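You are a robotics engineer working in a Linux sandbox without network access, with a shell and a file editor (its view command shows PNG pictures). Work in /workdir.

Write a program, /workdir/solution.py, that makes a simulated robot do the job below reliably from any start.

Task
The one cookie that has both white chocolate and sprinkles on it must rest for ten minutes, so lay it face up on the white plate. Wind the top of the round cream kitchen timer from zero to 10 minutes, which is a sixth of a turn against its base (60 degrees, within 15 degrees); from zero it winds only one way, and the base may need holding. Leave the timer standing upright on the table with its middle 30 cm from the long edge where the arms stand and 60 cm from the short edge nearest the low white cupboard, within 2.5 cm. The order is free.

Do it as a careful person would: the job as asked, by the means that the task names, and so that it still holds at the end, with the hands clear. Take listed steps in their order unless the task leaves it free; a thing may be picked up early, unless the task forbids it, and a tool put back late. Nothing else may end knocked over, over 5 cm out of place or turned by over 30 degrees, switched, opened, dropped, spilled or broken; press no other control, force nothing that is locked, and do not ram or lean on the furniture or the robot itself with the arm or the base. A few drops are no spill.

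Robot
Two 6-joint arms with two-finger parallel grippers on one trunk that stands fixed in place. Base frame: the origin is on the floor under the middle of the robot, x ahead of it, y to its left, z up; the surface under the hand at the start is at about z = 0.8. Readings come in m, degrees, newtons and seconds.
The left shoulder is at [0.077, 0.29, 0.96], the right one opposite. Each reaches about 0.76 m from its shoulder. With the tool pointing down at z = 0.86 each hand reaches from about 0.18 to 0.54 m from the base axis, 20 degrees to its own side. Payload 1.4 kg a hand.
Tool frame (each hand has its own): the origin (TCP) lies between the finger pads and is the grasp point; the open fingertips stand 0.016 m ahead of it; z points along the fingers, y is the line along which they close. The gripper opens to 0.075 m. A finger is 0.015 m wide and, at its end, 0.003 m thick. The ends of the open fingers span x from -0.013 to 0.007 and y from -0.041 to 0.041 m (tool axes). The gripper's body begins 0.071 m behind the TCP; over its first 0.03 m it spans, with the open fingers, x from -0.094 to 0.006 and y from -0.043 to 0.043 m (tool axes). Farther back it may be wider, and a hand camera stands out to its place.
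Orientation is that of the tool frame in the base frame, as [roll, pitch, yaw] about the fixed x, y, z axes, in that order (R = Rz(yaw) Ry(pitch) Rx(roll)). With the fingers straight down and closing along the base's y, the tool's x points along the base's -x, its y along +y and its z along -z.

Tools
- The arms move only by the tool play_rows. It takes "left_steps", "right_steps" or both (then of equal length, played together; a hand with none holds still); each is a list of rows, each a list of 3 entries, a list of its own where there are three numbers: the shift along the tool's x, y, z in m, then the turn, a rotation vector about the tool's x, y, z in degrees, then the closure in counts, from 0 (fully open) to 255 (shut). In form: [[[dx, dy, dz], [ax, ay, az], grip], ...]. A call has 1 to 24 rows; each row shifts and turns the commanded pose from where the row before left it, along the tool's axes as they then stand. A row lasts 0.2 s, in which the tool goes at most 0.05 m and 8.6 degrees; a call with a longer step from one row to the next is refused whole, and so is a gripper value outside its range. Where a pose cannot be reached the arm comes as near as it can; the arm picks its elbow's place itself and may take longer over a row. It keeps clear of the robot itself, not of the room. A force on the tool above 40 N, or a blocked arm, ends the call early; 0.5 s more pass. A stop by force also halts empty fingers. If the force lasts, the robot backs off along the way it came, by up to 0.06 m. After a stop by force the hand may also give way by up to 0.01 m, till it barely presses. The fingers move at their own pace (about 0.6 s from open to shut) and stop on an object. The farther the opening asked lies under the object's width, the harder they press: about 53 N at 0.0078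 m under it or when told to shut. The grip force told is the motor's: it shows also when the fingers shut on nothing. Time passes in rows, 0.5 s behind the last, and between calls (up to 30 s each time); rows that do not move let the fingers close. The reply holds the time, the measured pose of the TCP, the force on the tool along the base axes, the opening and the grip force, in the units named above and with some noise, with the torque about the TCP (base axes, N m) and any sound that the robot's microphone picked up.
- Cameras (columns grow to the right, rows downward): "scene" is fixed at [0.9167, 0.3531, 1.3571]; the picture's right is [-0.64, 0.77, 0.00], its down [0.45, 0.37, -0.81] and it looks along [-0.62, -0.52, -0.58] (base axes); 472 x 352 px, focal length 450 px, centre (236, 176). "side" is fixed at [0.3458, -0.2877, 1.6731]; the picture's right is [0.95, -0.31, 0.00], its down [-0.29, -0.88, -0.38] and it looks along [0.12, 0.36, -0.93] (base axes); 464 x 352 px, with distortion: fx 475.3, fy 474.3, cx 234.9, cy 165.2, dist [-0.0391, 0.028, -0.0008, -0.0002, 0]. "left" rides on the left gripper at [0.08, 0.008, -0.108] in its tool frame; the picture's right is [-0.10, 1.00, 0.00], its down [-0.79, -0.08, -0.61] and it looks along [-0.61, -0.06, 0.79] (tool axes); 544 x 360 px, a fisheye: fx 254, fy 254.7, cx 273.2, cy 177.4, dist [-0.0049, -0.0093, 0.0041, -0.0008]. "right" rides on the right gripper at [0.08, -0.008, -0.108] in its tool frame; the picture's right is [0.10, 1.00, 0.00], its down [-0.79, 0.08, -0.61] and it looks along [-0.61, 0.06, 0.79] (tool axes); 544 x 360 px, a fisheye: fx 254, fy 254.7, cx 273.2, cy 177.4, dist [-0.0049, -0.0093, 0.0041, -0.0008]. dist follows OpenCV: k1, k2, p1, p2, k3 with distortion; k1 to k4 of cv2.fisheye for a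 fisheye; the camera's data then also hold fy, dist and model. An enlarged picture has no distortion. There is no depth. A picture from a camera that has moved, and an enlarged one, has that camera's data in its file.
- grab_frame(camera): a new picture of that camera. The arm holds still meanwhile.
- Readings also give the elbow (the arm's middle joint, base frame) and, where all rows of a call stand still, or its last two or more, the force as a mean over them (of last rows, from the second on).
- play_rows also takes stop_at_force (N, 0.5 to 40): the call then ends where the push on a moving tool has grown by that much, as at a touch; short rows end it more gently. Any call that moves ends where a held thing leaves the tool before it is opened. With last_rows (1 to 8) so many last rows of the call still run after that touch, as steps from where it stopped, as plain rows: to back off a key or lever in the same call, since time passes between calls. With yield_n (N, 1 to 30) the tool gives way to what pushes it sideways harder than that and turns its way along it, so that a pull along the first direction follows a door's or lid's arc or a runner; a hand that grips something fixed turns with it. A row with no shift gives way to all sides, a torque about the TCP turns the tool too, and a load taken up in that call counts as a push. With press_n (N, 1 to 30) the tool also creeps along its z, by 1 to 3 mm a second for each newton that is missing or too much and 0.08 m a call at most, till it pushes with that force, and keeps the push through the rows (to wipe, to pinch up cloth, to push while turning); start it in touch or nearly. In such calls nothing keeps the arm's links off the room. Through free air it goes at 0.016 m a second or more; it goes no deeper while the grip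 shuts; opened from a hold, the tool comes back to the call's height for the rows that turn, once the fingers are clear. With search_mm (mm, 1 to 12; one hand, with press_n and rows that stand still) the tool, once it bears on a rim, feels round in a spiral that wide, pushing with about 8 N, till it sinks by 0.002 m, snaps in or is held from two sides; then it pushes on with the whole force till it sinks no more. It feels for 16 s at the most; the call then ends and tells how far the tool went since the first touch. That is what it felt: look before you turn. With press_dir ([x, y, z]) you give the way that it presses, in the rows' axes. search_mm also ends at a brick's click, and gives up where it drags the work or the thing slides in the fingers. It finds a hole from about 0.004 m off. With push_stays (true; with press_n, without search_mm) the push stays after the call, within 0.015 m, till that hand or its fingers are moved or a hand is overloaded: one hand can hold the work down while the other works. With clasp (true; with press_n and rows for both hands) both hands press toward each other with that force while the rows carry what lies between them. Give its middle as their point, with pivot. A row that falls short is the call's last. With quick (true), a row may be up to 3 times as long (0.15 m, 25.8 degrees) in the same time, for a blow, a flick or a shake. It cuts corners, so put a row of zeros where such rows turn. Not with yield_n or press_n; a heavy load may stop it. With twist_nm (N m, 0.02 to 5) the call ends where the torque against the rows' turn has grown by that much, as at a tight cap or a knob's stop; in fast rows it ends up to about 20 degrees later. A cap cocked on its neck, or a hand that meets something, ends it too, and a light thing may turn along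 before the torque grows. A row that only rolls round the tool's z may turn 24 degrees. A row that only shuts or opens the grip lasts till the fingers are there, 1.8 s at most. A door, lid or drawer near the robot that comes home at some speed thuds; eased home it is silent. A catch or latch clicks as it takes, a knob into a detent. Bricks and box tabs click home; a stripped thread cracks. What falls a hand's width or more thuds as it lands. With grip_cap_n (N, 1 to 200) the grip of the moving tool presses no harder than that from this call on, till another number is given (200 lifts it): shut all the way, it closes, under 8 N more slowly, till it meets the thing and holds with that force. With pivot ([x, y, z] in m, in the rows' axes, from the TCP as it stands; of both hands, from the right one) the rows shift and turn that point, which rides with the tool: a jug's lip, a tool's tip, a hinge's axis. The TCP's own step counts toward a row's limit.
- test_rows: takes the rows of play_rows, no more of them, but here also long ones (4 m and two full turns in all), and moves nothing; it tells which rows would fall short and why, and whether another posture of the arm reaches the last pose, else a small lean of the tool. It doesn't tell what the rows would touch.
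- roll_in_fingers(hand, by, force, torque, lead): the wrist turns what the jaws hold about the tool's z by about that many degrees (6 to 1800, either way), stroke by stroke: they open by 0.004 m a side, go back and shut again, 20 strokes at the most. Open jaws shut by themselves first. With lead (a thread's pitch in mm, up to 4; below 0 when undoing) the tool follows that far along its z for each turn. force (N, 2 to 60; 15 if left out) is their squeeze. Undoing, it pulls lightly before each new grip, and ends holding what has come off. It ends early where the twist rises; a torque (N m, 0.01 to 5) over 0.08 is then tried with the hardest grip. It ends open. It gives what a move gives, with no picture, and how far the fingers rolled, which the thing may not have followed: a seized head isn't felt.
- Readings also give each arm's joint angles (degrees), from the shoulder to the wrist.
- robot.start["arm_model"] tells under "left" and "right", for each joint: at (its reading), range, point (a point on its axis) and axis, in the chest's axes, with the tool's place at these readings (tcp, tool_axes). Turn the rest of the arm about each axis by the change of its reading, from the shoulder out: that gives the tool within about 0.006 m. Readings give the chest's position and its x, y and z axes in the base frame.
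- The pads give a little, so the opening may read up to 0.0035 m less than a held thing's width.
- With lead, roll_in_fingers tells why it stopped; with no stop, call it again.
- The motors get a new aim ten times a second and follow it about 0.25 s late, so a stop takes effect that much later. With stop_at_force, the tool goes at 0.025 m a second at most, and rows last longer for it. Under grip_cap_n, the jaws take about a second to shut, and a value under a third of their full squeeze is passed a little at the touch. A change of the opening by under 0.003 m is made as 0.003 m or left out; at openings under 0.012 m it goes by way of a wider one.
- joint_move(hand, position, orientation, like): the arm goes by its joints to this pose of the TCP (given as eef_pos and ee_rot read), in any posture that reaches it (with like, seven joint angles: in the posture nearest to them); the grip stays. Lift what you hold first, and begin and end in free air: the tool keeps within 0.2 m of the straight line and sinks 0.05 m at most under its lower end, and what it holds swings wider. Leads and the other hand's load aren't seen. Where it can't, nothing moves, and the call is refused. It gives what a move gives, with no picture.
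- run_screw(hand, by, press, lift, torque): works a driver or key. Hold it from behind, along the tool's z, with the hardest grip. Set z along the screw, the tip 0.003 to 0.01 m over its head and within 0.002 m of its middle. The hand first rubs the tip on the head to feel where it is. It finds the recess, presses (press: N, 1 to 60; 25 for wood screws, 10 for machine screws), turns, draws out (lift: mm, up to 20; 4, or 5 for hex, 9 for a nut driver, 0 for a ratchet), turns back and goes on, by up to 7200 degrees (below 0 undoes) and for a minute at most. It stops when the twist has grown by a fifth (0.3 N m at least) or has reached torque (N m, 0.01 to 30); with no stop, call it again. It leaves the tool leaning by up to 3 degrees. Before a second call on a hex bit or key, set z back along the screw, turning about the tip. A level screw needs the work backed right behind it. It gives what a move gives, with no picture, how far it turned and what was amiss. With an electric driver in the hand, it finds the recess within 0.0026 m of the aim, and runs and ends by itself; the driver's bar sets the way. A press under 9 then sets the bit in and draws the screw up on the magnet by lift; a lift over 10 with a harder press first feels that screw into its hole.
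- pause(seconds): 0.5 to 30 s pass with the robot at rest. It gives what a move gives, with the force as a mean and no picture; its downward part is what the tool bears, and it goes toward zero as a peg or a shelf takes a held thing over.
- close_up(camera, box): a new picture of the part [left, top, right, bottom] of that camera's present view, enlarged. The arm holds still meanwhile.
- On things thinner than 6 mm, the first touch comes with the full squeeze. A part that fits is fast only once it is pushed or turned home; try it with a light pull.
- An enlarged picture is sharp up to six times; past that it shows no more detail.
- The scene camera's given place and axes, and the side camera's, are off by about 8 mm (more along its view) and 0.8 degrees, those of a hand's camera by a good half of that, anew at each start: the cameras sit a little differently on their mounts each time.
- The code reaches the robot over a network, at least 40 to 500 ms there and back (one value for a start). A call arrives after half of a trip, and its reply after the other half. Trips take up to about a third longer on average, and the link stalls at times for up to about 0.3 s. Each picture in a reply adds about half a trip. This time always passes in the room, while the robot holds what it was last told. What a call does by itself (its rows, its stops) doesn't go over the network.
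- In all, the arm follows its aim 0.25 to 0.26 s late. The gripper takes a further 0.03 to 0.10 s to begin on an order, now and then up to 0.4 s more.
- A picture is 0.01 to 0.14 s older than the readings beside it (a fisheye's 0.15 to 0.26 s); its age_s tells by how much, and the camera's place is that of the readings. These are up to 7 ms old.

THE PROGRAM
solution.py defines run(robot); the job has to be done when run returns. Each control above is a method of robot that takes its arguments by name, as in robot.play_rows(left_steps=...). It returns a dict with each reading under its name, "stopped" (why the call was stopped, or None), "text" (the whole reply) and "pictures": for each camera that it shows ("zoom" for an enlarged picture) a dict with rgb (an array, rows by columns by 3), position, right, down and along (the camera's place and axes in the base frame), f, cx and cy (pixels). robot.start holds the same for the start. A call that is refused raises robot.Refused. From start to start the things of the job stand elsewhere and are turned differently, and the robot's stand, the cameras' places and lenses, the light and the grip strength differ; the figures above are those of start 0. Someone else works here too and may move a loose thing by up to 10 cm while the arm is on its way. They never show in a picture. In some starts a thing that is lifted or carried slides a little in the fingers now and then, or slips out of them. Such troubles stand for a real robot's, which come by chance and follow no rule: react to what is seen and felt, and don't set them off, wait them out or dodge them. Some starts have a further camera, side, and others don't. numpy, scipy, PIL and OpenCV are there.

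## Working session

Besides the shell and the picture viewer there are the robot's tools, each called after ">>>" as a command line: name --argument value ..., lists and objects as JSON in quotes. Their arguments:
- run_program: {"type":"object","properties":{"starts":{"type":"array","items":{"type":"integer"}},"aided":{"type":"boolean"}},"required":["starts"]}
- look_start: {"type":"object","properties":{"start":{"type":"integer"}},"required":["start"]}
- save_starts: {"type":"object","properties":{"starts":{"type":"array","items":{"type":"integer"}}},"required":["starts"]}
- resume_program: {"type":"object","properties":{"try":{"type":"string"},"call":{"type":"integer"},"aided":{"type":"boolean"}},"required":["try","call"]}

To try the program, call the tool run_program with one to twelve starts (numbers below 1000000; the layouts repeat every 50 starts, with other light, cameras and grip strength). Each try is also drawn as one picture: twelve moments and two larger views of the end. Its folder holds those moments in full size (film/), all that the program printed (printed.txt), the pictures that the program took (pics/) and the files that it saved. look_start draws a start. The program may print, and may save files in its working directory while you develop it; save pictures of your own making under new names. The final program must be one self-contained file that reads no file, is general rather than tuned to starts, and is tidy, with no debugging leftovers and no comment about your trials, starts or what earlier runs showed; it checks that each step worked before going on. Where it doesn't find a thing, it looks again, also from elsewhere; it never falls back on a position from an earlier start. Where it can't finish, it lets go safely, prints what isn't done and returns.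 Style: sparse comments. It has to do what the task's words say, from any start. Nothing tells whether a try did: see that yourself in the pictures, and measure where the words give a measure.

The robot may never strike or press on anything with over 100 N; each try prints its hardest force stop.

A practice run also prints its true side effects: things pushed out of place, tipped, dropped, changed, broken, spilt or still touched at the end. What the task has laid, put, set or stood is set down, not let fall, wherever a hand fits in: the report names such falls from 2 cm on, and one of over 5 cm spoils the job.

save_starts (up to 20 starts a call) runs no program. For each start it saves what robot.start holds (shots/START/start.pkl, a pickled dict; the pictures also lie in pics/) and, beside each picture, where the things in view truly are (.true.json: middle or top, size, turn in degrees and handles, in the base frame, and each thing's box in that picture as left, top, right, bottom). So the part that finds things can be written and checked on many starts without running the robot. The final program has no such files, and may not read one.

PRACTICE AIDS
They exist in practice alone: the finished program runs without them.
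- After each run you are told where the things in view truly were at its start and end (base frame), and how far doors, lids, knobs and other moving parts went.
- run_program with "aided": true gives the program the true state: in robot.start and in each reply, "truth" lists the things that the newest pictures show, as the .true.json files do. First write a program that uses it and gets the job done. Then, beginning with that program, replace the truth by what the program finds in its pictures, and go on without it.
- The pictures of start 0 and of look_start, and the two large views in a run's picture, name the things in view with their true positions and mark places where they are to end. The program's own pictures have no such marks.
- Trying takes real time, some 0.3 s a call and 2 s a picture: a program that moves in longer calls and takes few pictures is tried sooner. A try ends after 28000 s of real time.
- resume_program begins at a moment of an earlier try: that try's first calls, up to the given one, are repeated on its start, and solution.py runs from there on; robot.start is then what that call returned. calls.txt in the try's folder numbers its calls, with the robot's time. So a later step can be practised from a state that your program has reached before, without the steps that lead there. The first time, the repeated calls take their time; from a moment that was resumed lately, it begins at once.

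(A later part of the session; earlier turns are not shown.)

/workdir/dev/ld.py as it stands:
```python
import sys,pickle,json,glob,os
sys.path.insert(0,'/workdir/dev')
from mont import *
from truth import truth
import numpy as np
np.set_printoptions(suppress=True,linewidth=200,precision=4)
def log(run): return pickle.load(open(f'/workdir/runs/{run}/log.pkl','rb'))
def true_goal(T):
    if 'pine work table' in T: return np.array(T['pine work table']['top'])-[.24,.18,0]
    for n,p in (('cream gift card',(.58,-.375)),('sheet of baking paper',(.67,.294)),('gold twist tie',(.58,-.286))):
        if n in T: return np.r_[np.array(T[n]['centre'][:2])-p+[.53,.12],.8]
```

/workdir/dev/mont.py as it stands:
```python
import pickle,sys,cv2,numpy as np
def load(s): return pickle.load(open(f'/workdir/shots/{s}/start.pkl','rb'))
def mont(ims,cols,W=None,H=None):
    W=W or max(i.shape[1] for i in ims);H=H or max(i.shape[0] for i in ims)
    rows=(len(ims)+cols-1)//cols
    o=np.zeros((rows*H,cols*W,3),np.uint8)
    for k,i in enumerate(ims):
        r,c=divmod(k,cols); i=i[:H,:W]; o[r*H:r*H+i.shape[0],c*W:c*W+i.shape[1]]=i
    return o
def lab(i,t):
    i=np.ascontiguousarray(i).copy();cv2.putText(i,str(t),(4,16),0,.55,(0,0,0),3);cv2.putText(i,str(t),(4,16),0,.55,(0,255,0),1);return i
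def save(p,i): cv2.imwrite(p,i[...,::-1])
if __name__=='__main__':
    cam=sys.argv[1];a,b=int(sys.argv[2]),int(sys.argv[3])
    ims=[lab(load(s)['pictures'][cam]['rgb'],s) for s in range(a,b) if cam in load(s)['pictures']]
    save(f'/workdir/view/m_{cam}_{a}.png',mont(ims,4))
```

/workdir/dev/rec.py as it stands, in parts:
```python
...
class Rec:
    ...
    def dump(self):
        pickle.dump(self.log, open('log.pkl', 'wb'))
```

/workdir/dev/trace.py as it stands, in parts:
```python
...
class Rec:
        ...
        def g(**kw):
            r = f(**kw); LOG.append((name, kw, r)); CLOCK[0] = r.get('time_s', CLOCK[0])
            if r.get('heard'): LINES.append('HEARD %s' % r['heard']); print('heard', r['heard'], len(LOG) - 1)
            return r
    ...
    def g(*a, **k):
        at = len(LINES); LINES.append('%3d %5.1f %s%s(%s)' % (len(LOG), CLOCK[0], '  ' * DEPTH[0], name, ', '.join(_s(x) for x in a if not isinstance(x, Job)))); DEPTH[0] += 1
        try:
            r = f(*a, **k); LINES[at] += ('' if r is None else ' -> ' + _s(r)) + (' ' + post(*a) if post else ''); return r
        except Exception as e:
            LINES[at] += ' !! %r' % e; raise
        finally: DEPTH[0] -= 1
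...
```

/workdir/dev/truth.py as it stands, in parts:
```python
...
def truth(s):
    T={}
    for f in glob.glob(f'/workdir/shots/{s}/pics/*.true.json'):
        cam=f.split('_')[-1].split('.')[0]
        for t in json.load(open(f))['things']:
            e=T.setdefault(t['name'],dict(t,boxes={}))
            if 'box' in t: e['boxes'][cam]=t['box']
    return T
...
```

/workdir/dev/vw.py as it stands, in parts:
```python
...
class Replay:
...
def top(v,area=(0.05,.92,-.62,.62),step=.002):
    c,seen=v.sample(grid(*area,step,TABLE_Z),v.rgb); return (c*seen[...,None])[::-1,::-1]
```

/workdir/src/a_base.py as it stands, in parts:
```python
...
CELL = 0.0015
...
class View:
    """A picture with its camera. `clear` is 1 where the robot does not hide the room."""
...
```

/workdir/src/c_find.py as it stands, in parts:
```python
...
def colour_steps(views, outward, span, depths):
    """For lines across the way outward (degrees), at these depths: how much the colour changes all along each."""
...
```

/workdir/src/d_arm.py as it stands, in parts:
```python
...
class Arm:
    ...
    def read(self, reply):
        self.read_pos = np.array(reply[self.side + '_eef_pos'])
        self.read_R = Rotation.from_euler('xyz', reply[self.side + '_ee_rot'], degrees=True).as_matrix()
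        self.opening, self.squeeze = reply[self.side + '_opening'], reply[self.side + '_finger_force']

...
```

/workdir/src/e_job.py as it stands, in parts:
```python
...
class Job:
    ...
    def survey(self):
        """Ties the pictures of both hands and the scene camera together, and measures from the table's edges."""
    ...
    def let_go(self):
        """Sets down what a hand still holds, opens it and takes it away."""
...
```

>>> run_program --starts '[50,51,52,53,54,55,56,57,58,59,60,64]'

```text
start 50: the program ran to its end; ended at 411 s after 212 calls; force stops 0; side effects: none; picture: runs/049_start50/film.png
truly, at the start (base frame, m): sprinkled dipped cookie middle [0.39, -0.184, 0.804], turned -176.0 degrees; side plate middle [0.529, -0.103, 0.81], turned -87.0 degrees; dial middle [0.641, 0.067, 0.848], turned to 0.0 degrees (shut 0.0, open 355.0); kitchen timer middle [0.641, 0.067, 0.817], turned 165.0 degrees; pine work table top [0.77, 0.3, 0.8], turned -90.0 degrees; bent silver twist tie middle [0.427, -0.337, 0.801]; gold twist tie middle [0.58, -0.286, 0.801]; pink twist tie middle [0.58, -0.307, 0.801]; cream gift card middle [0.58, -0.375, 0.8], turned -4.0 degrees
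truly, at the end (base frame, m): sprinkled dipped cookie middle [0.531, -0.101, 0.81], turned -173.0 degrees; side plate middle [0.529, -0.104, 0.81], turned -87.0 degrees; dial middle [0.53, 0.116, 0.848], turned to 59.9 degrees (shut 0.0, open 355.0); kitchen timer middle [0.53, 0.116, 0.817], turned -150.0 degrees; pine work table top [0.77, 0.3, 0.8], turned -90.0 degrees; bent silver twist tie middle [0.427, -0.337, 0.801]; cream gift card middle [0.58, -0.375, 0.8], turned -4.0 degrees; pink twist tie middle [0.58, -0.307, 0.801]; gold twist tie middle [0.58, -0.286, 0.801]; stirring spoon middle [0.525, 0.63, 0.807], turned -82.0 degrees; pen middle [0.6, -0.45, 0.805], turned -2.0 degrees; small glass bowl of sprinkles middle [0.613, 0.327, 0.815], turned -90.0 degrees
truly, parts that move: dial turns from 0 (shut) to 355 (open) degrees: 0 at the start, 0 to 63 on the way, 59.9 at the end
Looking again: the left arm was stopped: stopped in row 3 (left hand): the held thing left the tool; the commanded pose is now the measured one.
Done.

start 51: the program ran to its end; ended at 315 s after 185 calls; force stops 0; side effects: none; picture: runs/049_start51/film.png
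truly, at the start (base frame, m): sprinkled dipped cookie middle [0.372, -0.178, 0.804], turned 147.0 degrees; side plate middle [0.624, -0.167, 0.81], turned 115.0 degrees; dial middle [0.533, 0.002, 0.848], turned to 0.0 degrees (shut 0.0, open 355.0); kitchen timer middle [0.533, 0.002, 0.817], turned -66.0 degrees; pine work table top [0.77, 0.3, 0.8], turned -90.0 degrees; bent silver twist tie middle [0.427, -0.337, 0.801]; small glass bowl of sprinkles middle [0.613, 0.327, 0.815], turned -90.0 degrees; small steel spoon middle [0.656, 0.174, 0.805], turned -102.0 degrees; near right dipped cookie middle [0.665, 0.26, 0.804], turned -90.0 degrees; gold twist tie middle [0.58, -0.286, 0.801]; sheet of baking paper middle [0.67, 0.294, 0.8], its own corners [[0.527, 0.373, 0.8], [0.528, 0.214, 0.8], [0.813, 0.215, 0.8], [0.812, 0.374, 0.8]], 100% lying open; pink twist tie middle [0.58, -0.307, 0.801]
truly, at the end (base frame, m): sprinkled dipped cookie middle [0.627, -0.165, 0.81], turned 137.0 degrees; side plate middle [0.624, -0.167, 0.81], turned 115.0 degrees; dial middle [0.533, 0.124, 0.848], turned to 61.7 degrees (shut 0.0, open 355.0); kitchen timer middle [0.533, 0.124, 0.817], turned -73.0 degrees; pine work table top [0.77, 0.3, 0.8], turned -90.0 degrees; bent silver twist tie middle [0.427, -0.337, 0.801]; cream gift card middle [0.58, -0.375, 0.8], turned -4.0 degrees; pink twist tie middle [0.58, -0.307, 0.801]; gold twist tie middle [0.58, -0.286, 0.801]; stirring spoon middle [0.525, 0.63, 0.807], turned -82.0 degrees; pen middle [0.6, -0.45, 0.805], turned -2.0 degrees; small glass bowl of sprinkles middle [0.613, 0.327, 0.815], turned -90.0 degrees; hardened drop of chocolate middle [0.595, 0.562, 0.801], turned -90.0 degrees
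truly, parts that move: dial turns from 0 (shut) to 355 (open) degrees: 0 at the start, 0 to 64.6 on the way, 61.7 at the end
Done.

start 52: the program ran to its end; ended at 354 s after 201 calls; force stops 0; side effects: none; picture: runs/049_start52/film.png
truly, at the start (base frame, m): sprinkled dipped cookie middle [0.415, 0.008, 0.804], turned 77.0 degrees; side plate middle [0.487, -0.178, 0.81], turned 167.0 degrees; dial middle [0.566, 0.016, 0.848], turned to 0.0 degrees (shut 0.0, open 355.0); kitchen timer middle [0.566, 0.016, 0.817], turned 98.0 degrees; bent silver twist tie middle [0.377, -0.337, 0.801]; gold twist tie middle [0.53, -0.286, 0.801]; pink twist tie middle [0.53, -0.307, 0.801]; small steel spoon middle [0.606, 0.174, 0.805], turned -102.0 degrees; small glass bowl of sprinkles middle [0.563, 0.327, 0.815], turned -90.0 degrees; cream gift card middle [0.53, -0.375, 0.8], turned -4.0 degrees; near right dipped cookie middle [0.615, 0.26, 0.804], turned -90.0 degrees; sheet of baking paper middle [0.62, 0.294, 0.8], its own corners [[0.477, 0.373, 0.8], [0.478, 0.214, 0.8], [0.763, 0.215, 0.8], [0.762, 0.374, 0.8]], 100% lying open; pen middle [0.55, -0.45, 0.805], turned -2.0 degrees; far right dipped cookie middle [0.68, 0.251, 0.804], turned -90.0 degrees
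truly, at the end (base frame, m): sprinkled dipped cookie middle [0.485, -0.178, 0.81], turned 60.0 degrees; side plate middle [0.487, -0.178, 0.81], turned 167.0 degrees; dial middle [0.481, 0.119, 0.848], turned to 59.1 degrees (shut 0.0, open 355.0); kitchen timer middle [0.481, 0.119, 0.817], turned -178.0 degrees; pine work table top [0.72, 0.3, 0.8], turned -90.0 degrees; bent silver twist tie middle [0.377, -0.337, 0.801]; cream gift card middle [0.53, -0.375, 0.8], turned -4.0 degrees; pink twist tie middle [0.53, -0.307, 0.801]; gold twist tie middle [0.53, -0.286, 0.801]; pen middle [0.55, -0.45, 0.805], turned -2.0 degrees; stirring spoon middle [0.475, 0.63, 0.807], turned -82.0 degrees; small glass bowl of sprinkles middle [0.563, 0.327, 0.815], turned -90.0 degrees
truly, parts that move: dial turns from 0 (shut) to 355 (open) degrees: 0 at the start, 0 to 62.5 on the way, 59.1 at the end
Done.

start 53: the program ran to its end; ended at 570 s after 349 calls; force stops 0; side effects: none; picture: runs/049_start53/film.png
truly, at the start (base frame, m): sprinkled dipped cookie middle [0.336, -0.017, 0.804], turned 85.0 degrees; side plate middle [0.599, -0.107, 0.81], turned 16.0 degrees; dial middle [0.442, 0.095, 0.848], turned to 0.0 degrees (shut 0.0, open 355.0); kitchen timer middle [0.442, 0.095, 0.817], turned 69.0 degrees; pine work table top [0.72, 0.35, 0.8], turned -90.0 degrees; bent silver twist tie middle [0.377, -0.287, 0.801]; gold twist tie middle [0.53, -0.236, 0.801]; pink twist tie middle [0.53, -0.257, 0.801]; cream gift card middle [0.53, -0.325, 0.8], turned -4.0 degrees; small steel spoon middle [0.606, 0.224, 0.805], turned -102.0 degrees; small glass bowl of sprinkles middle [0.563, 0.377, 0.815], turned -90.0 degrees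; near right dipped cookie middle [0.615, 0.31, 0.804], turned -90.0 degrees; pen middle [0.55, -0.4, 0.805], turned -2.0 degrees; sheet of baking paper middle [0.62, 0.344, 0.8], its own corners [[0.477, 0.423, 0.8], [0.478, 0.264, 0.8], [0.763, 0.265, 0.8], [0.762, 0.424, 0.8]], 100% lying open
truly, at the end (base frame, m): sprinkled dipped cookie middle [0.603, -0.107, 0.81], turned 79.0 degrees; side plate middle [0.599, -0.107, 0.81], turned 16.0 degrees; dial middle [0.491, 0.173, 0.848], turned to 58.3 degrees (shut 0.0, open 355.0); kitchen timer middle [0.491, 0.173, 0.817], turned 153.0 degrees; pine work table top [0.72, 0.35, 0.8], turned -90.0 degrees; bent silver twist tie middle [0.377, -0.287, 0.801]; cream gift card middle [0.53, -0.325, 0.8], turned -4.0 degrees; small glass bowl of sprinkles middle [0.563, 0.377, 0.815], turned -90.0 degrees; pen middle [0.55, -0.4, 0.805], turned -2.0 degrees; pink twist tie middle [0.53, -0.257, 0.801]; gold twist tie middle [0.53, -0.236, 0.801]; stirring spoon middle [0.475, 0.68, 0.807], turned -82.0 degrees; near right dipped cookie middle [0.615, 0.31, 0.804], turned -90.0 degrees; sheet of baking paper middle [0.62, 0.344, 0.8], its own corners [[0.477, 0.423, 0.8], [0.478, 0.264, 0.8], [0.763, 0.265, 0.8], [0.762, 0.424, 0.8]], 100% lying open; small steel spoon middle [0.606, 0.224, 0.805], turned -102.0 degrees
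truly, parts that move: dial turns from 0 (shut) to 355 (open) degrees: 0 at the start, 0 to 61.5 on the way, 58.3 at the end
Looking again: the cookie is no longer where it was.
Done.

start 54: the program ran to its end; ended at 316 s after 190 calls; force stops 0; side effects: none; picture: runs/049_start54/film.png
truly, at the start (base frame, m): sprinkled dipped cookie middle [0.402, -0.034, 0.804], turned 8.0 degrees; side plate middle [0.586, -0.118, 0.81], turned 6.0 degrees; dial middle [0.663, 0.039, 0.848], turned to 0.0 degrees (shut 0.0, open 355.0); kitchen timer middle [0.663, 0.039, 0.817], turned 42.0 degrees; pine work table top [0.77, 0.35, 0.8], turned -90.0 degrees; bent silver twist tie middle [0.427, -0.287, 0.801]; gold twist tie middle [0.58, -0.236, 0.801]; pink twist tie middle [0.58, -0.257, 0.801]
truly, at the end (base frame, m): sprinkled dipped cookie middle [0.582, -0.12, 0.81], turned 1.0 degrees; side plate middle [0.586, -0.118, 0.81], turned 6.0 degrees; dial middle [0.464, 0.164, 0.848], turned to 59.0 degrees (shut 0.0, open 355.0); kitchen timer middle [0.464, 0.164, 0.817], turned -31.0 degrees; pine work table top [0.77, 0.35, 0.8], turned -90.0 degrees; bent silver twist tie middle [0.427, -0.287, 0.801]; cream gift card middle [0.58, -0.325, 0.8], turned -4.0 degrees; pen middle [0.6, -0.4, 0.805], turned -2.0 degrees; pink twist tie middle [0.58, -0.257, 0.801]; small glass bowl of sprinkles middle [0.613, 0.377, 0.815], turned -90.0 degrees; gold twist tie middle [0.58, -0.236, 0.801]
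truly, parts that move: dial turns from 0 (shut) to 355 (open) degrees: 0 at the start, 0 to 62.7 on the way, 59 at the end
Done.

start 55: the program ran to its end; ended at 509 s after 336 calls; force stops 0; side effects: none; picture: runs/049_start55/film.png
truly, at the start (base frame, m): sprinkled dipped cookie middle [0.506, -0.206, 0.804], turned 90.0 degrees; side plate middle [0.68, -0.14, 0.81], turned -90.0 degrees; dial middle [0.679, 0.004, 0.848], turned to 0.0 degrees (shut 0.0, open 355.0); kitchen timer middle [0.679, 0.004, 0.817], turned -113.0 degrees; pine work table top [0.82, 0.35, 0.8], turned -90.0 degrees; bent silver twist tie middle [0.477, -0.287, 0.801]; gold twist tie middle [0.63, -0.236, 0.801]; pink twist tie middle [0.63, -0.257, 0.801]; cream gift card middle [0.63, -0.325, 0.8], turned -4.0 degrees; pen middle [0.65, -0.4, 0.805], turned -2.0 degrees
truly, at the end (base frame, m): sprinkled dipped cookie middle [0.681, -0.139, 0.81], turned 92.0 degrees; side plate middle [0.68, -0.14, 0.81], turned -90.0 degrees; dial middle [0.586, 0.173, 0.848], turned to 55.5 degrees (shut 0.0, open 355.0); kitchen timer middle [0.586, 0.173, 0.817], turned -111.0 degrees; pine work table top [0.82, 0.35, 0.8], turned -90.0 degrees; bent silver twist tie middle [0.477, -0.287, 0.801]
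truly, parts that move: dial turns from 0 (shut) to 355 (open) degrees: 0 at the start, 0 to 78 on the way, 55.5 at the end; peg jaw turns from 0 (shut) to 14 (open) degrees: -0 at the start, -0 to -0 on the way, -0 at the end; peg jaw turns from 0 (shut) to 14 (open) degrees: -0 at the start, -0 to -0 on the way, -0 at the end; peg jaw turns from 0 (shut) to 14 (open) degrees: -0 at the start, -0 to -0 on the way, -0 at the end
Done.

start 56: the program ran to its end; ended at 342 s after 200 calls; force stops 0; side effects: none; picture: runs/049_start56/film.png
truly, at the start (base frame, m): sprinkled dipped cookie middle [0.36, 0.008, 0.804], turned 2.0 degrees; side plate middle [0.526, -0.109, 0.81], turned 10.0 degrees; dial middle [0.502, 0.099, 0.848], turned to 0.0 degrees (shut 0.0, open 355.0); kitchen timer middle [0.502, 0.099, 0.817], turned -87.0 degrees; pine work table top [0.77, 0.35, 0.8], turned -90.0 degrees; bent silver twist tie middle [0.427, -0.287, 0.801]; gold twist tie middle [0.58, -0.236, 0.801]; pink twist tie middle [0.58, -0.257, 0.801]; cream gift card middle [0.58, -0.325, 0.8], turned -4.0 degrees; pen middle [0.6, -0.4, 0.805], turned -2.0 degrees
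truly, at the end (base frame, m): sprinkled dipped cookie middle [0.522, -0.109, 0.81], turned -12.0 degrees; side plate middle [0.526, -0.109, 0.81], turned 10.0 degrees; dial middle [0.531, 0.164, 0.848], turned to 59.0 degrees (shut 0.0, open 355.0); kitchen timer middle [0.531, 0.164, 0.817], turned -70.0 degrees; pine work table top [0.77, 0.35, 0.8], turned -90.0 degrees; bent silver twist tie middle [0.427, -0.287, 0.801]; cream gift card middle [0.58, -0.325, 0.8], turned -4.0 degrees; small glass bowl of sprinkles middle [0.613, 0.377, 0.815], turned -90.0 degrees; pen middle [0.6, -0.4, 0.805], turned -2.0 degrees; pink twist tie middle [0.58, -0.257, 0.801]; gold twist tie middle [0.58, -0.236, 0.801]; stirring spoon middle [0.525, 0.68, 0.807], turned -82.0 degrees
truly, parts that move: dial turns from 0 (shut) to 355 (open) degrees: 0 at the start, 0 to 72.3 on the way, 59 at the end
Looking again: the left arm was stopped: stopped in row 3 (left hand): the held thing left the tool; the commanded pose is now the measured one.
Done.

start 57: the program ran to its end; ended at 310 s after 183 calls; force stops 0; side effects: none; picture: runs/049_start57/film.png
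truly, at the start (base frame, m): sprinkled dipped cookie middle [0.378, -0.089, 0.804], turned 174.0 degrees; side plate middle [0.625, -0.053, 0.81], turned -64.0 degrees; dial middle [0.679, 0.124, 0.848], turned to 0.0 degrees (shut 0.0, open 355.0); kitchen timer middle [0.679, 0.124, 0.817], turned 145.0 degrees; pine work table top [0.77, 0.4, 0.8], turned -90.0 degrees; bent silver twist tie middle [0.427, -0.237, 0.801]; pen middle [0.6, -0.35, 0.805], turned -2.0 degrees; cream gift card middle [0.58, -0.275, 0.8], turned -4.0 degrees; small steel spoon middle [0.656, 0.274, 0.805], turned -102.0 degrees; pink twist tie middle [0.58, -0.207, 0.801]; gold twist tie middle [0.58, -0.186, 0.801]
truly, at the end (base frame, m): sprinkled dipped cookie middle [0.632, -0.053, 0.81], turned 165.0 degrees; side plate middle [0.625, -0.053, 0.81], turned -64.0 degrees; dial middle [0.466, 0.215, 0.848], turned to 65.6 degrees (shut 0.0, open 355.0); kitchen timer middle [0.466, 0.215, 0.817], turned -156.0 degrees; pine work table top [0.77, 0.4, 0.8], turned -90.0 degrees; bent silver twist tie middle [0.427, -0.237, 0.801]; pen middle [0.6, -0.35, 0.805], turned -2.0 degrees; cream gift card middle [0.58, -0.275, 0.8], turned -4.0 degrees; small glass bowl of sprinkles middle [0.613, 0.427, 0.815], turned -90.0 degrees; pink twist tie middle [0.58, -0.207, 0.801]; gold twist tie middle [0.58, -0.186, 0.801]
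truly, parts that move: dial turns from 0 (shut) to 355 (open) degrees: 0 at the start, 0 to 68.2 on the way, 65.6 at the end
Done.

start 58: the program ran to its end; ended at 287 s after 183 calls; force stops 0; side effects: none; picture: runs/049_start58/film.png
truly, at the start (base frame, m): sprinkled dipped cookie middle [0.446, -0.066, 0.804], turned 175.0 degrees; side plate middle [0.585, -0.145, 0.81], turned 179.0 degrees; dial middle [0.48, 0.078, 0.848], turned to 0.0 degrees (shut 0.0, open 355.0); kitchen timer middle [0.48, 0.078, 0.817], turned 27.0 degrees; pine work table top [0.72, 0.35, 0.8], turned -90.0 degrees; bent silver twist tie middle [0.377, -0.287, 0.801]; gold twist tie middle [0.53, -0.236, 0.801]; pink twist tie middle [0.53, -0.257, 0.801]; cream gift card middle [0.53, -0.325, 0.8], turned -4.0 degrees; small steel spoon middle [0.606, 0.224, 0.805], turned -102.0 degrees; small glass bowl of sprinkles middle [0.563, 0.377, 0.815], turned -90.0 degrees; near right dipped cookie middle [0.615, 0.31, 0.804], turned -90.0 degrees; pen middle [0.55, -0.4, 0.805], turned -2.0 degrees; sheet of baking paper middle [0.62, 0.344, 0.8], its own corners [[0.477, 0.423, 0.8], [0.478, 0.264, 0.8], [0.763, 0.265, 0.8], [0.762, 0.424, 0.8]], 100% lying open
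truly, at the end (base frame, m): sprinkled dipped cookie middle [0.582, -0.148, 0.81], turned 160.0 degrees; side plate middle [0.585, -0.145, 0.81], turned 179.0 degrees; dial middle [0.479, 0.169, 0.848], turned to 59.5 degrees (shut 0.0, open 355.0); kitchen timer middle [0.479, 0.169, 0.817], turned -39.0 degrees; pine work table top [0.72, 0.35, 0.8], turned -90.0 degrees; bent silver twist tie middle [0.377, -0.287, 0.801]; cream gift card middle [0.53, -0.325, 0.8], turned -4.0 degrees; pen middle [0.55, -0.4, 0.805], turned -2.0 degrees; small glass bowl of sprinkles middle [0.563, 0.377, 0.815], turned -90.0 degrees; pink twist tie middle [0.53, -0.257, 0.801]; gold twist tie middle [0.53, -0.236, 0.801]; stirring spoon middle [0.475, 0.68, 0.807], turned -82.0 degrees; near right dipped cookie middle [0.615, 0.31, 0.804], turned -90.0 degrees; sheet of baking paper middle [0.62, 0.344, 0.8], its own corners [[0.477, 0.423, 0.8], [0.478, 0.264, 0.8], [0.763, 0.265, 0.8], [0.762, 0.424, 0.8]], 100% lying open; small steel spoon middle [0.606, 0.224, 0.805], turned -102.0 degrees
truly, parts that move: dial turns from 0 (shut) to 355 (open) degrees: 0 at the start, 0 to 62.3 on the way, 59.5 at the end
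Done.

start 59: the program ran to its end; ended at 368 s after 205 calls; force stops 0; side effects: none; picture: runs/049_start59/film.png
truly, at the start (base frame, m): sprinkled dipped cookie middle [0.493, -0.162, 0.804], turned -55.0 degrees; side plate middle [0.664, -0.114, 0.81], turned 78.0 degrees; dial middle [0.53, 0.126, 0.848], turned to 0.0 degrees (shut 0.0, open 355.0); kitchen timer middle [0.53, 0.126, 0.817], turned -107.0 degrees; pine work table top [0.82, 0.35, 0.8], turned -90.0 degrees; bent silver twist tie middle [0.477, -0.287, 0.801]; pen middle [0.65, -0.4, 0.805], turned -2.0 degrees; cream gift card middle [0.63, -0.325, 0.8], turned -4.0 degrees
truly, at the end (base frame, m): sprinkled dipped cookie middle [0.668, -0.111, 0.81], turned -56.0 degrees; side plate middle [0.664, -0.114, 0.81], turned 79.0 degrees; dial middle [0.582, 0.175, 0.848], turned to 63.2 degrees (shut 0.0, open 355.0); kitchen timer middle [0.582, 0.175, 0.817], turned -104.0 degrees; pine work table top [0.82, 0.35, 0.8], turned -90.0 degrees; bent silver twist tie middle [0.477, -0.287, 0.801]
truly, parts that move: dial turns from 0 (shut) to 355 (open) degrees: 0 at the start, 0 to 65.7 on the way, 63.2 at the end
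Looking again: the timer is no longer where it was.
Done.

start 60: the program ran to its end; ended at 289 s after 185 calls; force stops 0; side effects: none; picture: runs/049_start60/film.png
truly, at the start (base frame, m): sprinkled dipped cookie middle [0.33, -0.052, 0.804], turned 93.0 degrees; side plate middle [0.588, -0.115, 0.81], turned 165.0 degrees; dial middle [0.439, -0.004, 0.848], turned to 0.0 degrees (shut 0.0, open 355.0); kitchen timer middle [0.439, -0.004, 0.817], turned 176.0 degrees; pine work table top [0.72, 0.35, 0.8], turned -90.0 degrees; bent silver twist tie middle [0.377, -0.287, 0.801]; gold twist tie middle [0.53, -0.236, 0.801]; pink twist tie middle [0.53, -0.257, 0.801]; cream gift card middle [0.53, -0.325, 0.8], turned -4.0 degrees; small steel spoon middle [0.606, 0.224, 0.805], turned -102.0 degrees; small glass bowl of sprinkles middle [0.563, 0.377, 0.815], turned -90.0 degrees; pen middle [0.55, -0.4, 0.805], turned -2.0 degrees; near right dipped cookie middle [0.615, 0.31, 0.804], turned -90.0 degrees; sheet of baking paper middle [0.62, 0.344, 0.8], its own corners [[0.477, 0.423, 0.8], [0.478, 0.264, 0.8], [0.763, 0.265, 0.8], [0.762, 0.424, 0.8]], 100% lying open
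truly, at the end (base frame, m): sprinkled dipped cookie middle [0.59, -0.114, 0.81], turned 80.0 degrees; side plate middle [0.588, -0.115, 0.81], turned 165.0 degrees; dial middle [0.464, 0.172, 0.848], turned to 61.5 degrees (shut 0.0, open 355.0); kitchen timer middle [0.464, 0.172, 0.817], turned -155.0 degrees; pine work table top [0.72, 0.35, 0.8], turned -90.0 degrees; bent silver twist tie middle [0.377, -0.287, 0.801]; cream gift card middle [0.53, -0.325, 0.8], turned -4.0 degrees; pen middle [0.55, -0.4, 0.805], turned -2.0 degrees; pink twist tie middle [0.53, -0.257, 0.801]; small glass bowl of sprinkles middle [0.563, 0.377, 0.815], turned -90.0 degrees; gold twist tie middle [0.53, -0.236, 0.801]; stirring spoon middle [0.475, 0.68, 0.807], turned -82.0 degrees; near right dipped cookie middle [0.615, 0.31, 0.804], turned -90.0 degrees; sheet of baking paper middle [0.62, 0.344, 0.8], its own corners [[0.477, 0.423, 0.8], [0.478, 0.264, 0.8], [0.763, 0.265, 0.8], [0.762, 0.424, 0.8]], 100% lying open
truly, parts that move: dial turns from 0 (shut) to 355 (open) degrees: 0 at the start, 0 to 64.1 on the way, 61.5 at the end; peg jaw turns from 0 (shut) to 14 (open) degrees: -0 at the start, -0 to -0 on the way, -0 at the end
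Done.

start 64: the program ran to its end; ended at 901 s after 513 calls; force stops 0; side effects: none; picture: runs/049_start64/film.png
truly, at the start (base frame, m): sprinkled dipped cookie middle [0.421, 0.056, 0.804], turned 59.0 degrees; side plate middle [0.605, 0.003, 0.81], turned 86.0 degrees; dial middle [0.726, 0.143, 0.848], turned to 0.0 degrees (shut 0.0, open 355.0); kitchen timer middle [0.726, 0.143, 0.817], turned 8.0 degrees; pine work table top [0.82, 0.4, 0.8], turned -90.0 degrees; bent silver twist tie middle [0.477, -0.237, 0.801]; gold twist tie middle [0.63, -0.186, 0.801]; pink twist tie middle [0.63, -0.207, 0.801]; small steel spoon middle [0.706, 0.274, 0.805], turned -102.0 degrees; small glass bowl of sprinkles middle [0.663, 0.427, 0.815], turned -90.0 degrees
truly, at the end (base frame, m): sprinkled dipped cookie middle [0.52, 0.01, 0.824], turned 64.0 degrees; side plate middle [0.6, 0.004, 0.81], turned 87.0 degrees; dial middle [0.584, 0.217, 0.848], turned to 0.0 degrees (shut 0.0, open 355.0); kitchen timer middle [0.584, 0.217, 0.817], turned -40.0 degrees; pine work table top [0.82, 0.4, 0.8], turned -90.0 degrees; bent silver twist tie middle [0.477, -0.237, 0.801]
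truly, parts that move: dial turns from 0 (shut) to 355 (open) degrees: 0 at the start, 0 to 0.1 on the way, 0 at the end
Looking again: the timer is no longer where it was.
Looking again: the cookie is no longer where it was.
Looking again: the cookie is no longer where it was.
Looking again: the cookie is no longer where it was.
Looking again: the cookie is no longer where it was.
Looking again: the cookie is no longer where it was.
Looking again: the cookie is no longer where it was.
Looking again: the cookie is no longer where it was.
Looking again: the cookie is no longer where it was.
Looking again: the cookie is no longer where it was.
Looking again: the cookie is no longer where it was.
Looking again: the cookie is no longer where it was.
Looking again: the cookie is no longer where it was.
Looking again: the cookie is no longer where it was.
Looking again: the cookie is no longer where it was.
Looking again: the cookie is no longer where it was.
Looking again: the cookie is no longer where it was.
Not done: lay the cookie on the plate, wind the timer.
```

```bash
cd /workdir && grep -H "survey" runs/049_*/trace.txt | cut -c1-170; cat > dev/t_ed2.py <<'EOF'
exec(open('/workdir/dev/vw.py').read())
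def resurvey(run):
    got={}
    te=globals()['table_corner']
    def spy(views,*a): got['views']=views; return te(views,*a)
    globals()['table_corner']=spy
    L=log(run)
    class Old(Replay):
        def __getattr__(s,name):
            if name=='pause' and s.L[s.k+1][0]!='pause':
                return lambda **kw: [x[2] for x in s.L[:s.k+1] if 'left_eef_pos' in x[2]][-1]
            return Replay.__getattr__(s,name)
    j=Job(Old(L)); j.let_go()
    try: j.survey()
    except Setback as e: print(e)
    globals()['table_corner']=te
    return j,got['views']
if __name__=='__main__':
    for run in sys.argv[1:]:
        j,V=resurvey(run); print(run,j.goal)
        pickle.dump([v.__dict__ for v in V],open(f'dev/sv/{run}.pk2','wb'))
        ims=[]
        for v in V:
            im=np.ascontiguousarray(top(v,(0.05,.6,-.55,.55),.0025))
            for x in (j.goal[0]-.3,): cv2.line(im,(0,int((.6-x)/.0025)),(30,int((.6-x)/.0025)),(255,0,0),2)
            ims.append(lab(im,v.camera))
        save(f'view/ed_{run}.png',mont(ims,3))
EOF
python dev/t_ed2.py 049_start54 049_start57
```

```text
runs/049_start50/trace.txt:  3   4.7 survey() goal [531.0, 120.5, 800.0] offs [[-0.7, -0.7, 0.2, -0.1, -2.4, -2.1], [-0.4, 1.0, -1.9, 2.4, -1.1, -3.7]]
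runs/049_start51/trace.txt:  3   4.4 survey() goal [528.0, 122.0, 800.0] offs [[0.8, 1.8, -2.2, 3.7, 1.1, 0.6], [-0.1, 0.9, -1.2, 2.5, -0.2, -0.1]]
runs/049_start52/trace.txt:  3   4.3 survey() goal [481.5, 119.0, 800.0] offs [[-0.5, -1.1, 0.8, -0.9, -0.5, 2.4], [0.6, 0.2, -0.8, 0.7, 0.9, -3.5]]
runs/049_start53/trace.txt:  3   4.3 survey() goal [484.5, 170.0, 800.0] offs [[0.7, -0.2, -0.1, 0.3, 1.6, -3.5], [-0.4, 0.0, -0.2, 0.1, -0.9, -0.7]]
runs/049_start54/trace.txt:  3   4.3 survey() goal [466.5, 169.6, 800.0] offs [[0.2, -0.3, -0.4, -0.2, 0.2, 2.0], [-0.5, -1.9, 1.5, -2.6, -2.4, -2.2]]
runs/049_start55/trace.txt:  3   4.0 survey() goal [582.0, 171.5, 800.0] offs [[-0.7, -0.8, 0.3, -0.8, -2.2, -3.6], [0.4, -1.0, 0.8, -1.7, 0.1, -1.7]]
runs/049_start56/trace.txt:  3   4.5 survey() goal [523.5, 170.1, 800.0] offs [[0.5, 1.5, -2.1, 4.2, 0.0, 1.1], [-0.2, 0.7, -1.2, 2.7, -0.3, -3.0]]
runs/049_start57/trace.txt:  3   3.4 survey() goal [463.5, 219.5, 800.0] offs [[-1.6, 1.1, -2.0, 2.4, -4.3, 1.6], [1.0, -1.0, 0.7, -0.2, 1.7, -0.3]]
runs/049_start58/trace.txt:  3   3.8 survey() goal [480.0, 169.7, 800.0] offs [[0.8, 1.6, -2.4, 3.3, 1.5, 3.1], [-0.6, -0.9, 0.6, -0.2, -1.6, 1.7]]
runs/049_start59/trace.txt:  3   3.5 survey() goal [585.0, 171.5, 800.0] offs [[-0.5, -1.4, 1.3, -2.1, 0.1, 0.5], [0.2, -0.9, 0.9, -1.3, -0.1, 0.4]]
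runs/049_start60/trace.txt:  3   4.0 survey() goal [463.5, 167.0, 800.0] offs [[0.1, 0.2, -0.8, 1.7, -0.5, -1.3], [0.2, 0.5, -1.2, 2.1, 0.6, -2.1]]
runs/049_start64/trace.txt:  3   4.4 survey() goal [573.0, 221.0, 800.0] offs [[1.1, -4.8, 4.9, -5.7, 0.7, 0.9], [0.3, 0.6, -1.1, 3.0, -0.4, -1.2]]
049_start54 [0.4665 0.1696 0.8   ]
049_start57 [0.4635 0.2195 0.8   ]
```

View /workdir/view/ed_049_start54.png

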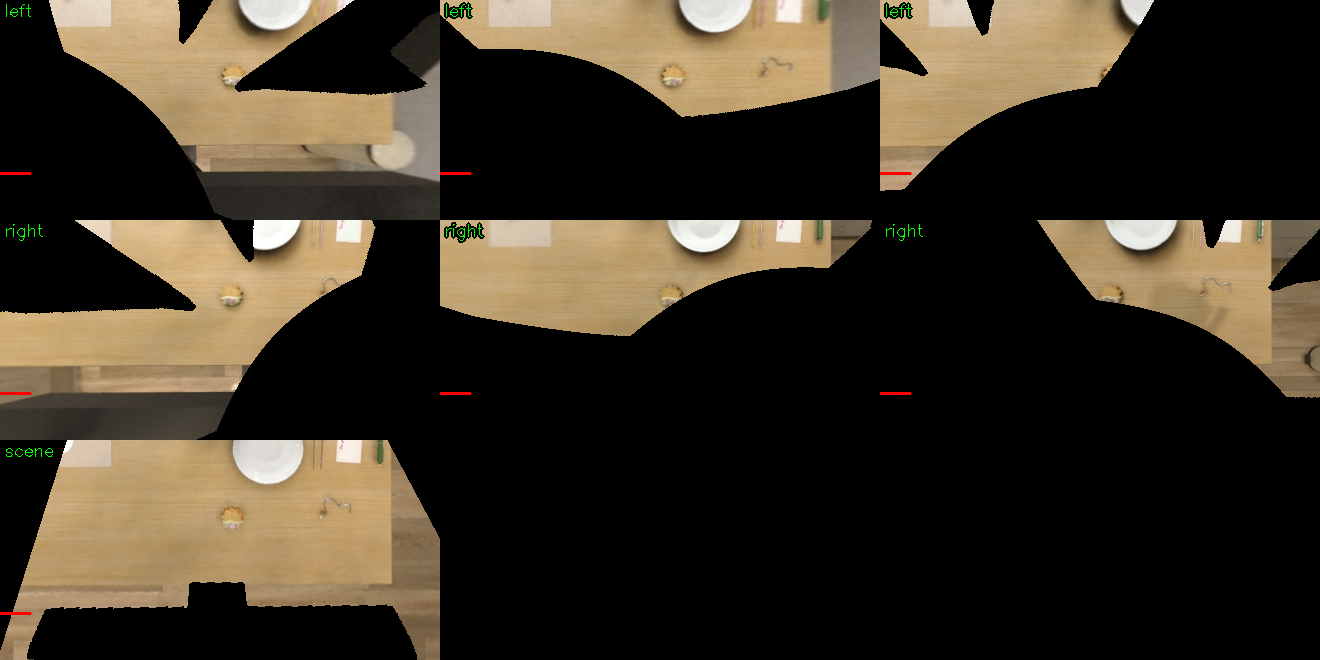

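```bash
cd /workdir && cat > dev/t_ed3.py <<'EOF'
__name__='x'
exec(open('/workdir/dev/t_ed2.py').read())
for run in sorted(sum((glob.glob(f'runs/{p}*') for p in sys.argv[1:]),[])):
    run=run.split('/')[1]
    if not os.path.exists(f'dev/sv/{run}.pk2'):
        j,V=resurvey(run); pickle.dump([v.__dict__ for v in V],open(f'dev/sv/{run}.pk2','wb'))
EOF
(timeout 550 python dev/t_ed3.py 049 048 > /dev/null 2>&1 &) ; timeout 550 python dev/t_ed3.py 044 043 042; ls dev/sv/*.pk2 | wc -l; ls shots | sort -n | tr '\n' ' '; cat dev/truth.py
```

```text
42
0 1 2 3 4 5 6 7 8 9 10 11 12 13 14 15 16 17 18 19 20 21 22 23 24 25 26 27 28 29 30 31 32 33 34 35 36 37 38 39 import json,glob,os,sys
def truth(s):
    T={}
    for f in glob.glob(f'/workdir/shots/{s}/pics/*.true.json'):
        cam=f.split('_')[-1].split('.')[0]
        for t in json.load(open(f))['things']:
            e=T.setdefault(t['name'],dict(t,boxes={}))
            if 'box' in t: e['boxes'][cam]=t['box']
    return T
if __name__=='__main__':
  import collections,pickle
  C=collections.Counter()
  for s in range(50):
    if not os.path.exists(f'shots/{s}'): continue
    T=truth(s); C.update(T.keys())
    d=pickle.load(open(f'shots/{s}/start.pkl','rb'))
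    g=lambda n:T[n].get('centre',T[n].get('top')) if n in T else None
    tb=[(k,v['top'],v['size'],v['yaw']) for k,v in T.items() if 'top' in v]
    print(s,'S' if 'side' in d['pictures'] else '-','ck',g('sprinkled dipped cookie')[:2],'pl',g('side plate')[:2],'tm',g('kitchen timer')[:2],'card',g('cream gift card'),tb, d['chest position'])
  print(C)
```

```bash
cd /workdir && cat > dev/t_ed4.py <<'EOF'
exec(open('/workdir/dev/vw.py').read())
def sv(f):
    out=[]
    for d in pickle.load(open(f,'rb')):
        v=View.__new__(View); v.__dict__.update(d); out.append(v)
    return out
FILES=sorted(glob.glob('dev/sv/*.pk2'),key=lambda f:int(f.split('start')[1][:-4]))
def start_of(f): return int(f.split('start')[1][:-4])
if __name__=='__main__':
  for f in FILES:
    V=sv(f); g=true_goal(truth(start_of(f)%50)); line='%-14s'%f[7:-4]
    for outward,span,depths,true in ((180,(-0.35,0.35),np.arange(-0.42,-0.11,CELL),-(g[0]-.3)),(270,(0.32,0.75),np.arange(0.25,0.62,CELL),-(g[1]-.6))):
        st=colour_steps(V,outward,span,depths)
        at=abs(depths-true)<0.011; inside=depths<true-0.011; out=depths>true+0.011
        line+=' | in %5.2f %5.2f edge %5.2f %5.2f out %5.2f'%(st[inside].min(),st[inside].max(),st[at].min(),st[at].max(),st[out].max())
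    print(line)
EOF
python dev/t_ed4.py
```

```text
042_start3     | in -0.05  0.12 edge  0.05  0.47 out  0.78 | in -0.02  0.04 edge  0.00  0.66 out  0.04
042_start4     | in -0.04  0.12 edge  0.02  0.45 out  0.70 | in -0.01  0.03 edge  0.01  0.56 out  0.21
042_start5     | in -0.04  0.05 edge  0.01  0.29 out  0.96 | in -0.01  0.03 edge  0.02  0.36 out  0.03
042_start6     | in -0.05  0.09 edge  0.02  0.76 out  0.68 | in -0.01  0.03 edge  0.01  0.52 out  0.08
042_start7     | in -0.04  0.08 edge  0.01  0.35 out  0.80 | in -0.00  0.02 edge  0.01  0.54 out  0.04
042_start8     | in -0.05  0.14 edge  0.07  0.59 out  0.60 | in -0.01  0.04 edge  0.02  0.56 out  0.02
043_start9     | in -0.05  0.06 edge  0.02  0.32 out  0.83 | in -0.01  0.06 edge  0.01  0.41 out  0.06
043_start10    | in -0.04  0.12 edge  0.02  1.51 out  0.89 | in -0.01  0.07 edge  0.02  0.49 out  0.15
043_start11    | in -0.05  0.13 edge  0.05  0.67 out  0.73 | in -0.02  0.05 edge -0.00  0.49 out  0.03
043_start12    | in -0.06  0.11 edge  0.02  0.37 out  0.97 | in -0.01  0.04 edge  0.01  0.48 out  0.03
043_start13    | in -0.06  0.08 edge  0.02  0.39 out  0.63 | in -0.00  0.03 edge  0.00  0.43 out  0.07
044_start14    | in -0.04  0.07 edge  0.02  0.42 out  0.72 | in -0.00  0.03 edge  0.01  0.50 out  0.05
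048_start14    | in -0.04  0.06 edge  0.02  0.41 out  0.72 | in -0.01  0.03 edge  0.01  0.50 out  0.04
043_start14    | in -0.04  0.07 edge  0.02  0.39 out  0.71 | in -0.00  0.03 edge  0.01  0.49 out  0.05
043_start15    | in -0.05  0.06 edge  0.03  0.40 out  0.82 | in -0.01  0.03 edge  0.02  0.53 out  0.04
043_start16    | in -0.05  0.08 edge  0.04  0.34 out  0.83 | in -0.01  0.02 edge -0.00  0.56 out  0.03
043_start17    | in -0.04  0.11 edge  0.06  0.78 out  0.80 | in -0.02  0.03 edge  0.02  0.45 out  0.03
043_start18    | in -0.05  0.07 edge  0.04  0.52 out  0.69 | in -0.01  0.03 edge  0.02  0.37 out  0.05
044_start18    | in -0.05  0.07 edge  0.04  0.52 out  0.69 | in -0.01  0.03 edge  0.02  0.37 out  0.05
043_start19    | in -0.05  0.11 edge  0.04  0.79 out  0.89 | in -0.02  0.07 edge  0.02  0.41 out  0.17
043_start20    | in -0.05  0.16 edge  0.03  1.40 out  0.90 | in -0.01  0.07 edge  0.01  0.60 out  0.08
048_start29    | in -0.04  0.08 edge  0.02  0.58 out  0.78 | in -0.00  0.03 edge  0.01  0.46 out  0.07
048_start30    | in -0.04  0.12 edge  0.04  0.75 out  0.83 | in -0.02  0.04 edge  0.03  0.44 out  0.09
048_start31    | in -0.05  0.12 edge  0.10  0.55 out  0.65 | in -0.03  0.04 edge  0.01  0.59 out  0.05
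048_start32    | in -0.05  0.10 edge  0.05  0.44 out  0.60 | in -0.01  0.04 edge  0.00  0.62 out  0.10
048_start33    | in -0.04  0.08 edge  0.02  0.33 out  0.96 | in -0.01  0.03 edge  0.01  0.45 out  0.16
048_start34    | in -0.06  0.09 edge  0.03  0.55 out  0.64 | in -0.02  0.03 edge  0.01  0.71 out  0.04
048_start35    | in -0.05  0.13 edge  0.01  1.38 out  0.80 | in -0.03  0.12 edge  0.01  0.35 out  0.03
048_start36    | in -0.05  0.12 edge  0.04  0.71 out  0.89 | in -0.01  0.06 edge  0.00  0.59 out  0.21
048_start37    | in -0.05  0.10 edge  0.01  0.84 out  0.73 | in -0.01  0.05 edge  0.02  0.51 out  0.07
048_start38    | in -0.04  0.06 edge  0.02  0.34 out  0.95 | in -0.01  0.03 edge -0.00  0.42 out  0.11
048_start39    | in -0.05  0.09 edge  0.02  0.31 out  1.00 | in -0.01  0.03 edge  0.01  0.42 out  0.15
049_start50    | in -0.05  0.11 edge  0.01  0.29 out  0.97 | in -0.01  0.03 edge  0.01  0.28 out  0.09
049_start51    | in -0.04  0.06 edge  0.02  0.39 out  0.87 | in -0.01  0.03 edge  0.01  0.45 out  0.02
049_start52    | in -0.06  0.12 edge  0.03  0.46 out  0.80 | in -0.02  0.04 edge -0.00  0.41 out  0.18
049_start53    | in -0.05  0.11 edge  0.10  0.53 out  0.49 | in -0.01  0.03 edge  0.02  0.61 out  0.02
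049_start54    | in -0.03  0.07 edge  0.01  0.14 out  0.95 | in -0.01  0.03 edge  0.01  0.52 out  0.05
049_start55    | in -0.05  0.05 edge  0.00  0.68 out  0.72 | in -0.01  0.04 edge  0.02  0.30 out  0.24
049_start56    | in -0.04  0.08 edge  0.02  0.24 out  0.97 | in -0.01  0.04 edge  0.02  0.41 out  0.14
049_start57    | in -0.05  0.07 edge  0.03  0.17 out  1.01 | in -0.01  0.04 edge  0.01  0.38 out  0.10
049_start58    | in -0.06  0.15 edge -0.01  1.75 out  0.61 | in -0.02  0.04 edge  0.01  0.47 out  0.03
049_start59    | in -0.05  0.06 edge  0.02  0.64 out  0.96 | in -0.01  0.03 edge  0.01  0.48 out  0.07
```

>>> save_starts --starts '[100,101,102,103,104,105,106,107,108,109,110,111,112,113,114,115,116,117,118,119]'

```text
shots/100: start.pkl, pics/000_scene.true.json, pics/000_right.true.json, pics/000_left.true.json, pics/000_side.true.json
shots/101: start.pkl, pics/000_scene.true.json, pics/000_right.true.json, pics/000_left.true.json, pics/000_side.true.json
shots/102: start.pkl, pics/000_scene.true.json, pics/000_right.true.json, pics/000_left.true.json, pics/000_side.true.json
shots/103: start.pkl, pics/000_scene.true.json, pics/000_right.true.json, pics/000_left.true.json, pics/000_side.true.json
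shots/104: start.pkl, pics/000_scene.true.json, pics/000_right.true.json, pics/000_left.true.json, pics/000_side.true.json
shots/105: start.pkl, pics/000_scene.true.json, pics/000_right.true.json, pics/000_left.true.json, pics/000_side.true.json
shots/106: start.pkl, pics/000_scene.true.json, pics/000_right.true.json, pics/000_left.true.json, pics/000_side.true.json
shots/107: start.pkl, pics/000_scene.true.json, pics/000_right.true.json, pics/000_left.true.json, pics/000_side.true.json
shots/108: start.pkl, pics/000_scene.true.json, pics/000_right.true.json, pics/000_left.true.json, pics/000_side.true.json
shots/109: start.pkl, pics/000_scene.true.json, pics/000_right.true.json, pics/000_left.true.json, pics/000_side.true.json
shots/110: start.pkl, pics/000_scene.true.json, pics/000_right.true.json, pics/000_left.true.json, pics/000_side.true.json
shots/111: start.pkl, pics/000_scene.true.json, pics/000_right.true.json, pics/000_left.true.json, pics/000_side.true.json
shots/112: start.pkl, pics/000_scene.true.json, pics/000_right.true.json, pics/000_left.true.json, pics/000_side.true.json
shots/113: start.pkl, pics/000_scene.true.json, pics/000_right.true.json, pics/000_left.true.json, pics/000_side.true.json
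shots/114: start.pkl, pics/000_scene.true.json, pics/000_right.true.json, pics/000_left.true.json, pics/000_side.true.json
shots/115: start.pkl, pics/000_scene.true.json, pics/000_right.true.json, pics/000_left.true.json, pics/000_side.true.json
shots/116: start.pkl, pics/000_scene.true.json, pics/000_right.true.json, pics/000_left.true.json, pics/000_side.true.json
shots/117: start.pkl, pics/000_scene.true.json, pics/000_right.true.json, pics/000_left.true.json, pics/000_side.true.json
shots/118: start.pkl, pics/000_scene.true.json, pics/000_right.true.json, pics/000_left.true.json, pics/000_side.true.json
shots/119: start.pkl, pics/000_scene.true.json, pics/000_right.true.json, pics/000_left.true.json, pics/000_side.true.json
```

```bash
cd /workdir && python - <<'EOF'
import sys; sys.path.insert(0,'dev')
from ld import *
ims=[lab(cv2.resize(load(s)['pictures']['scene']['rgb'],(354,264)),s) for s in range(100,120)]
save('view/m100.png',mont(ims,5))
EOF
```

```text
(no output)
```

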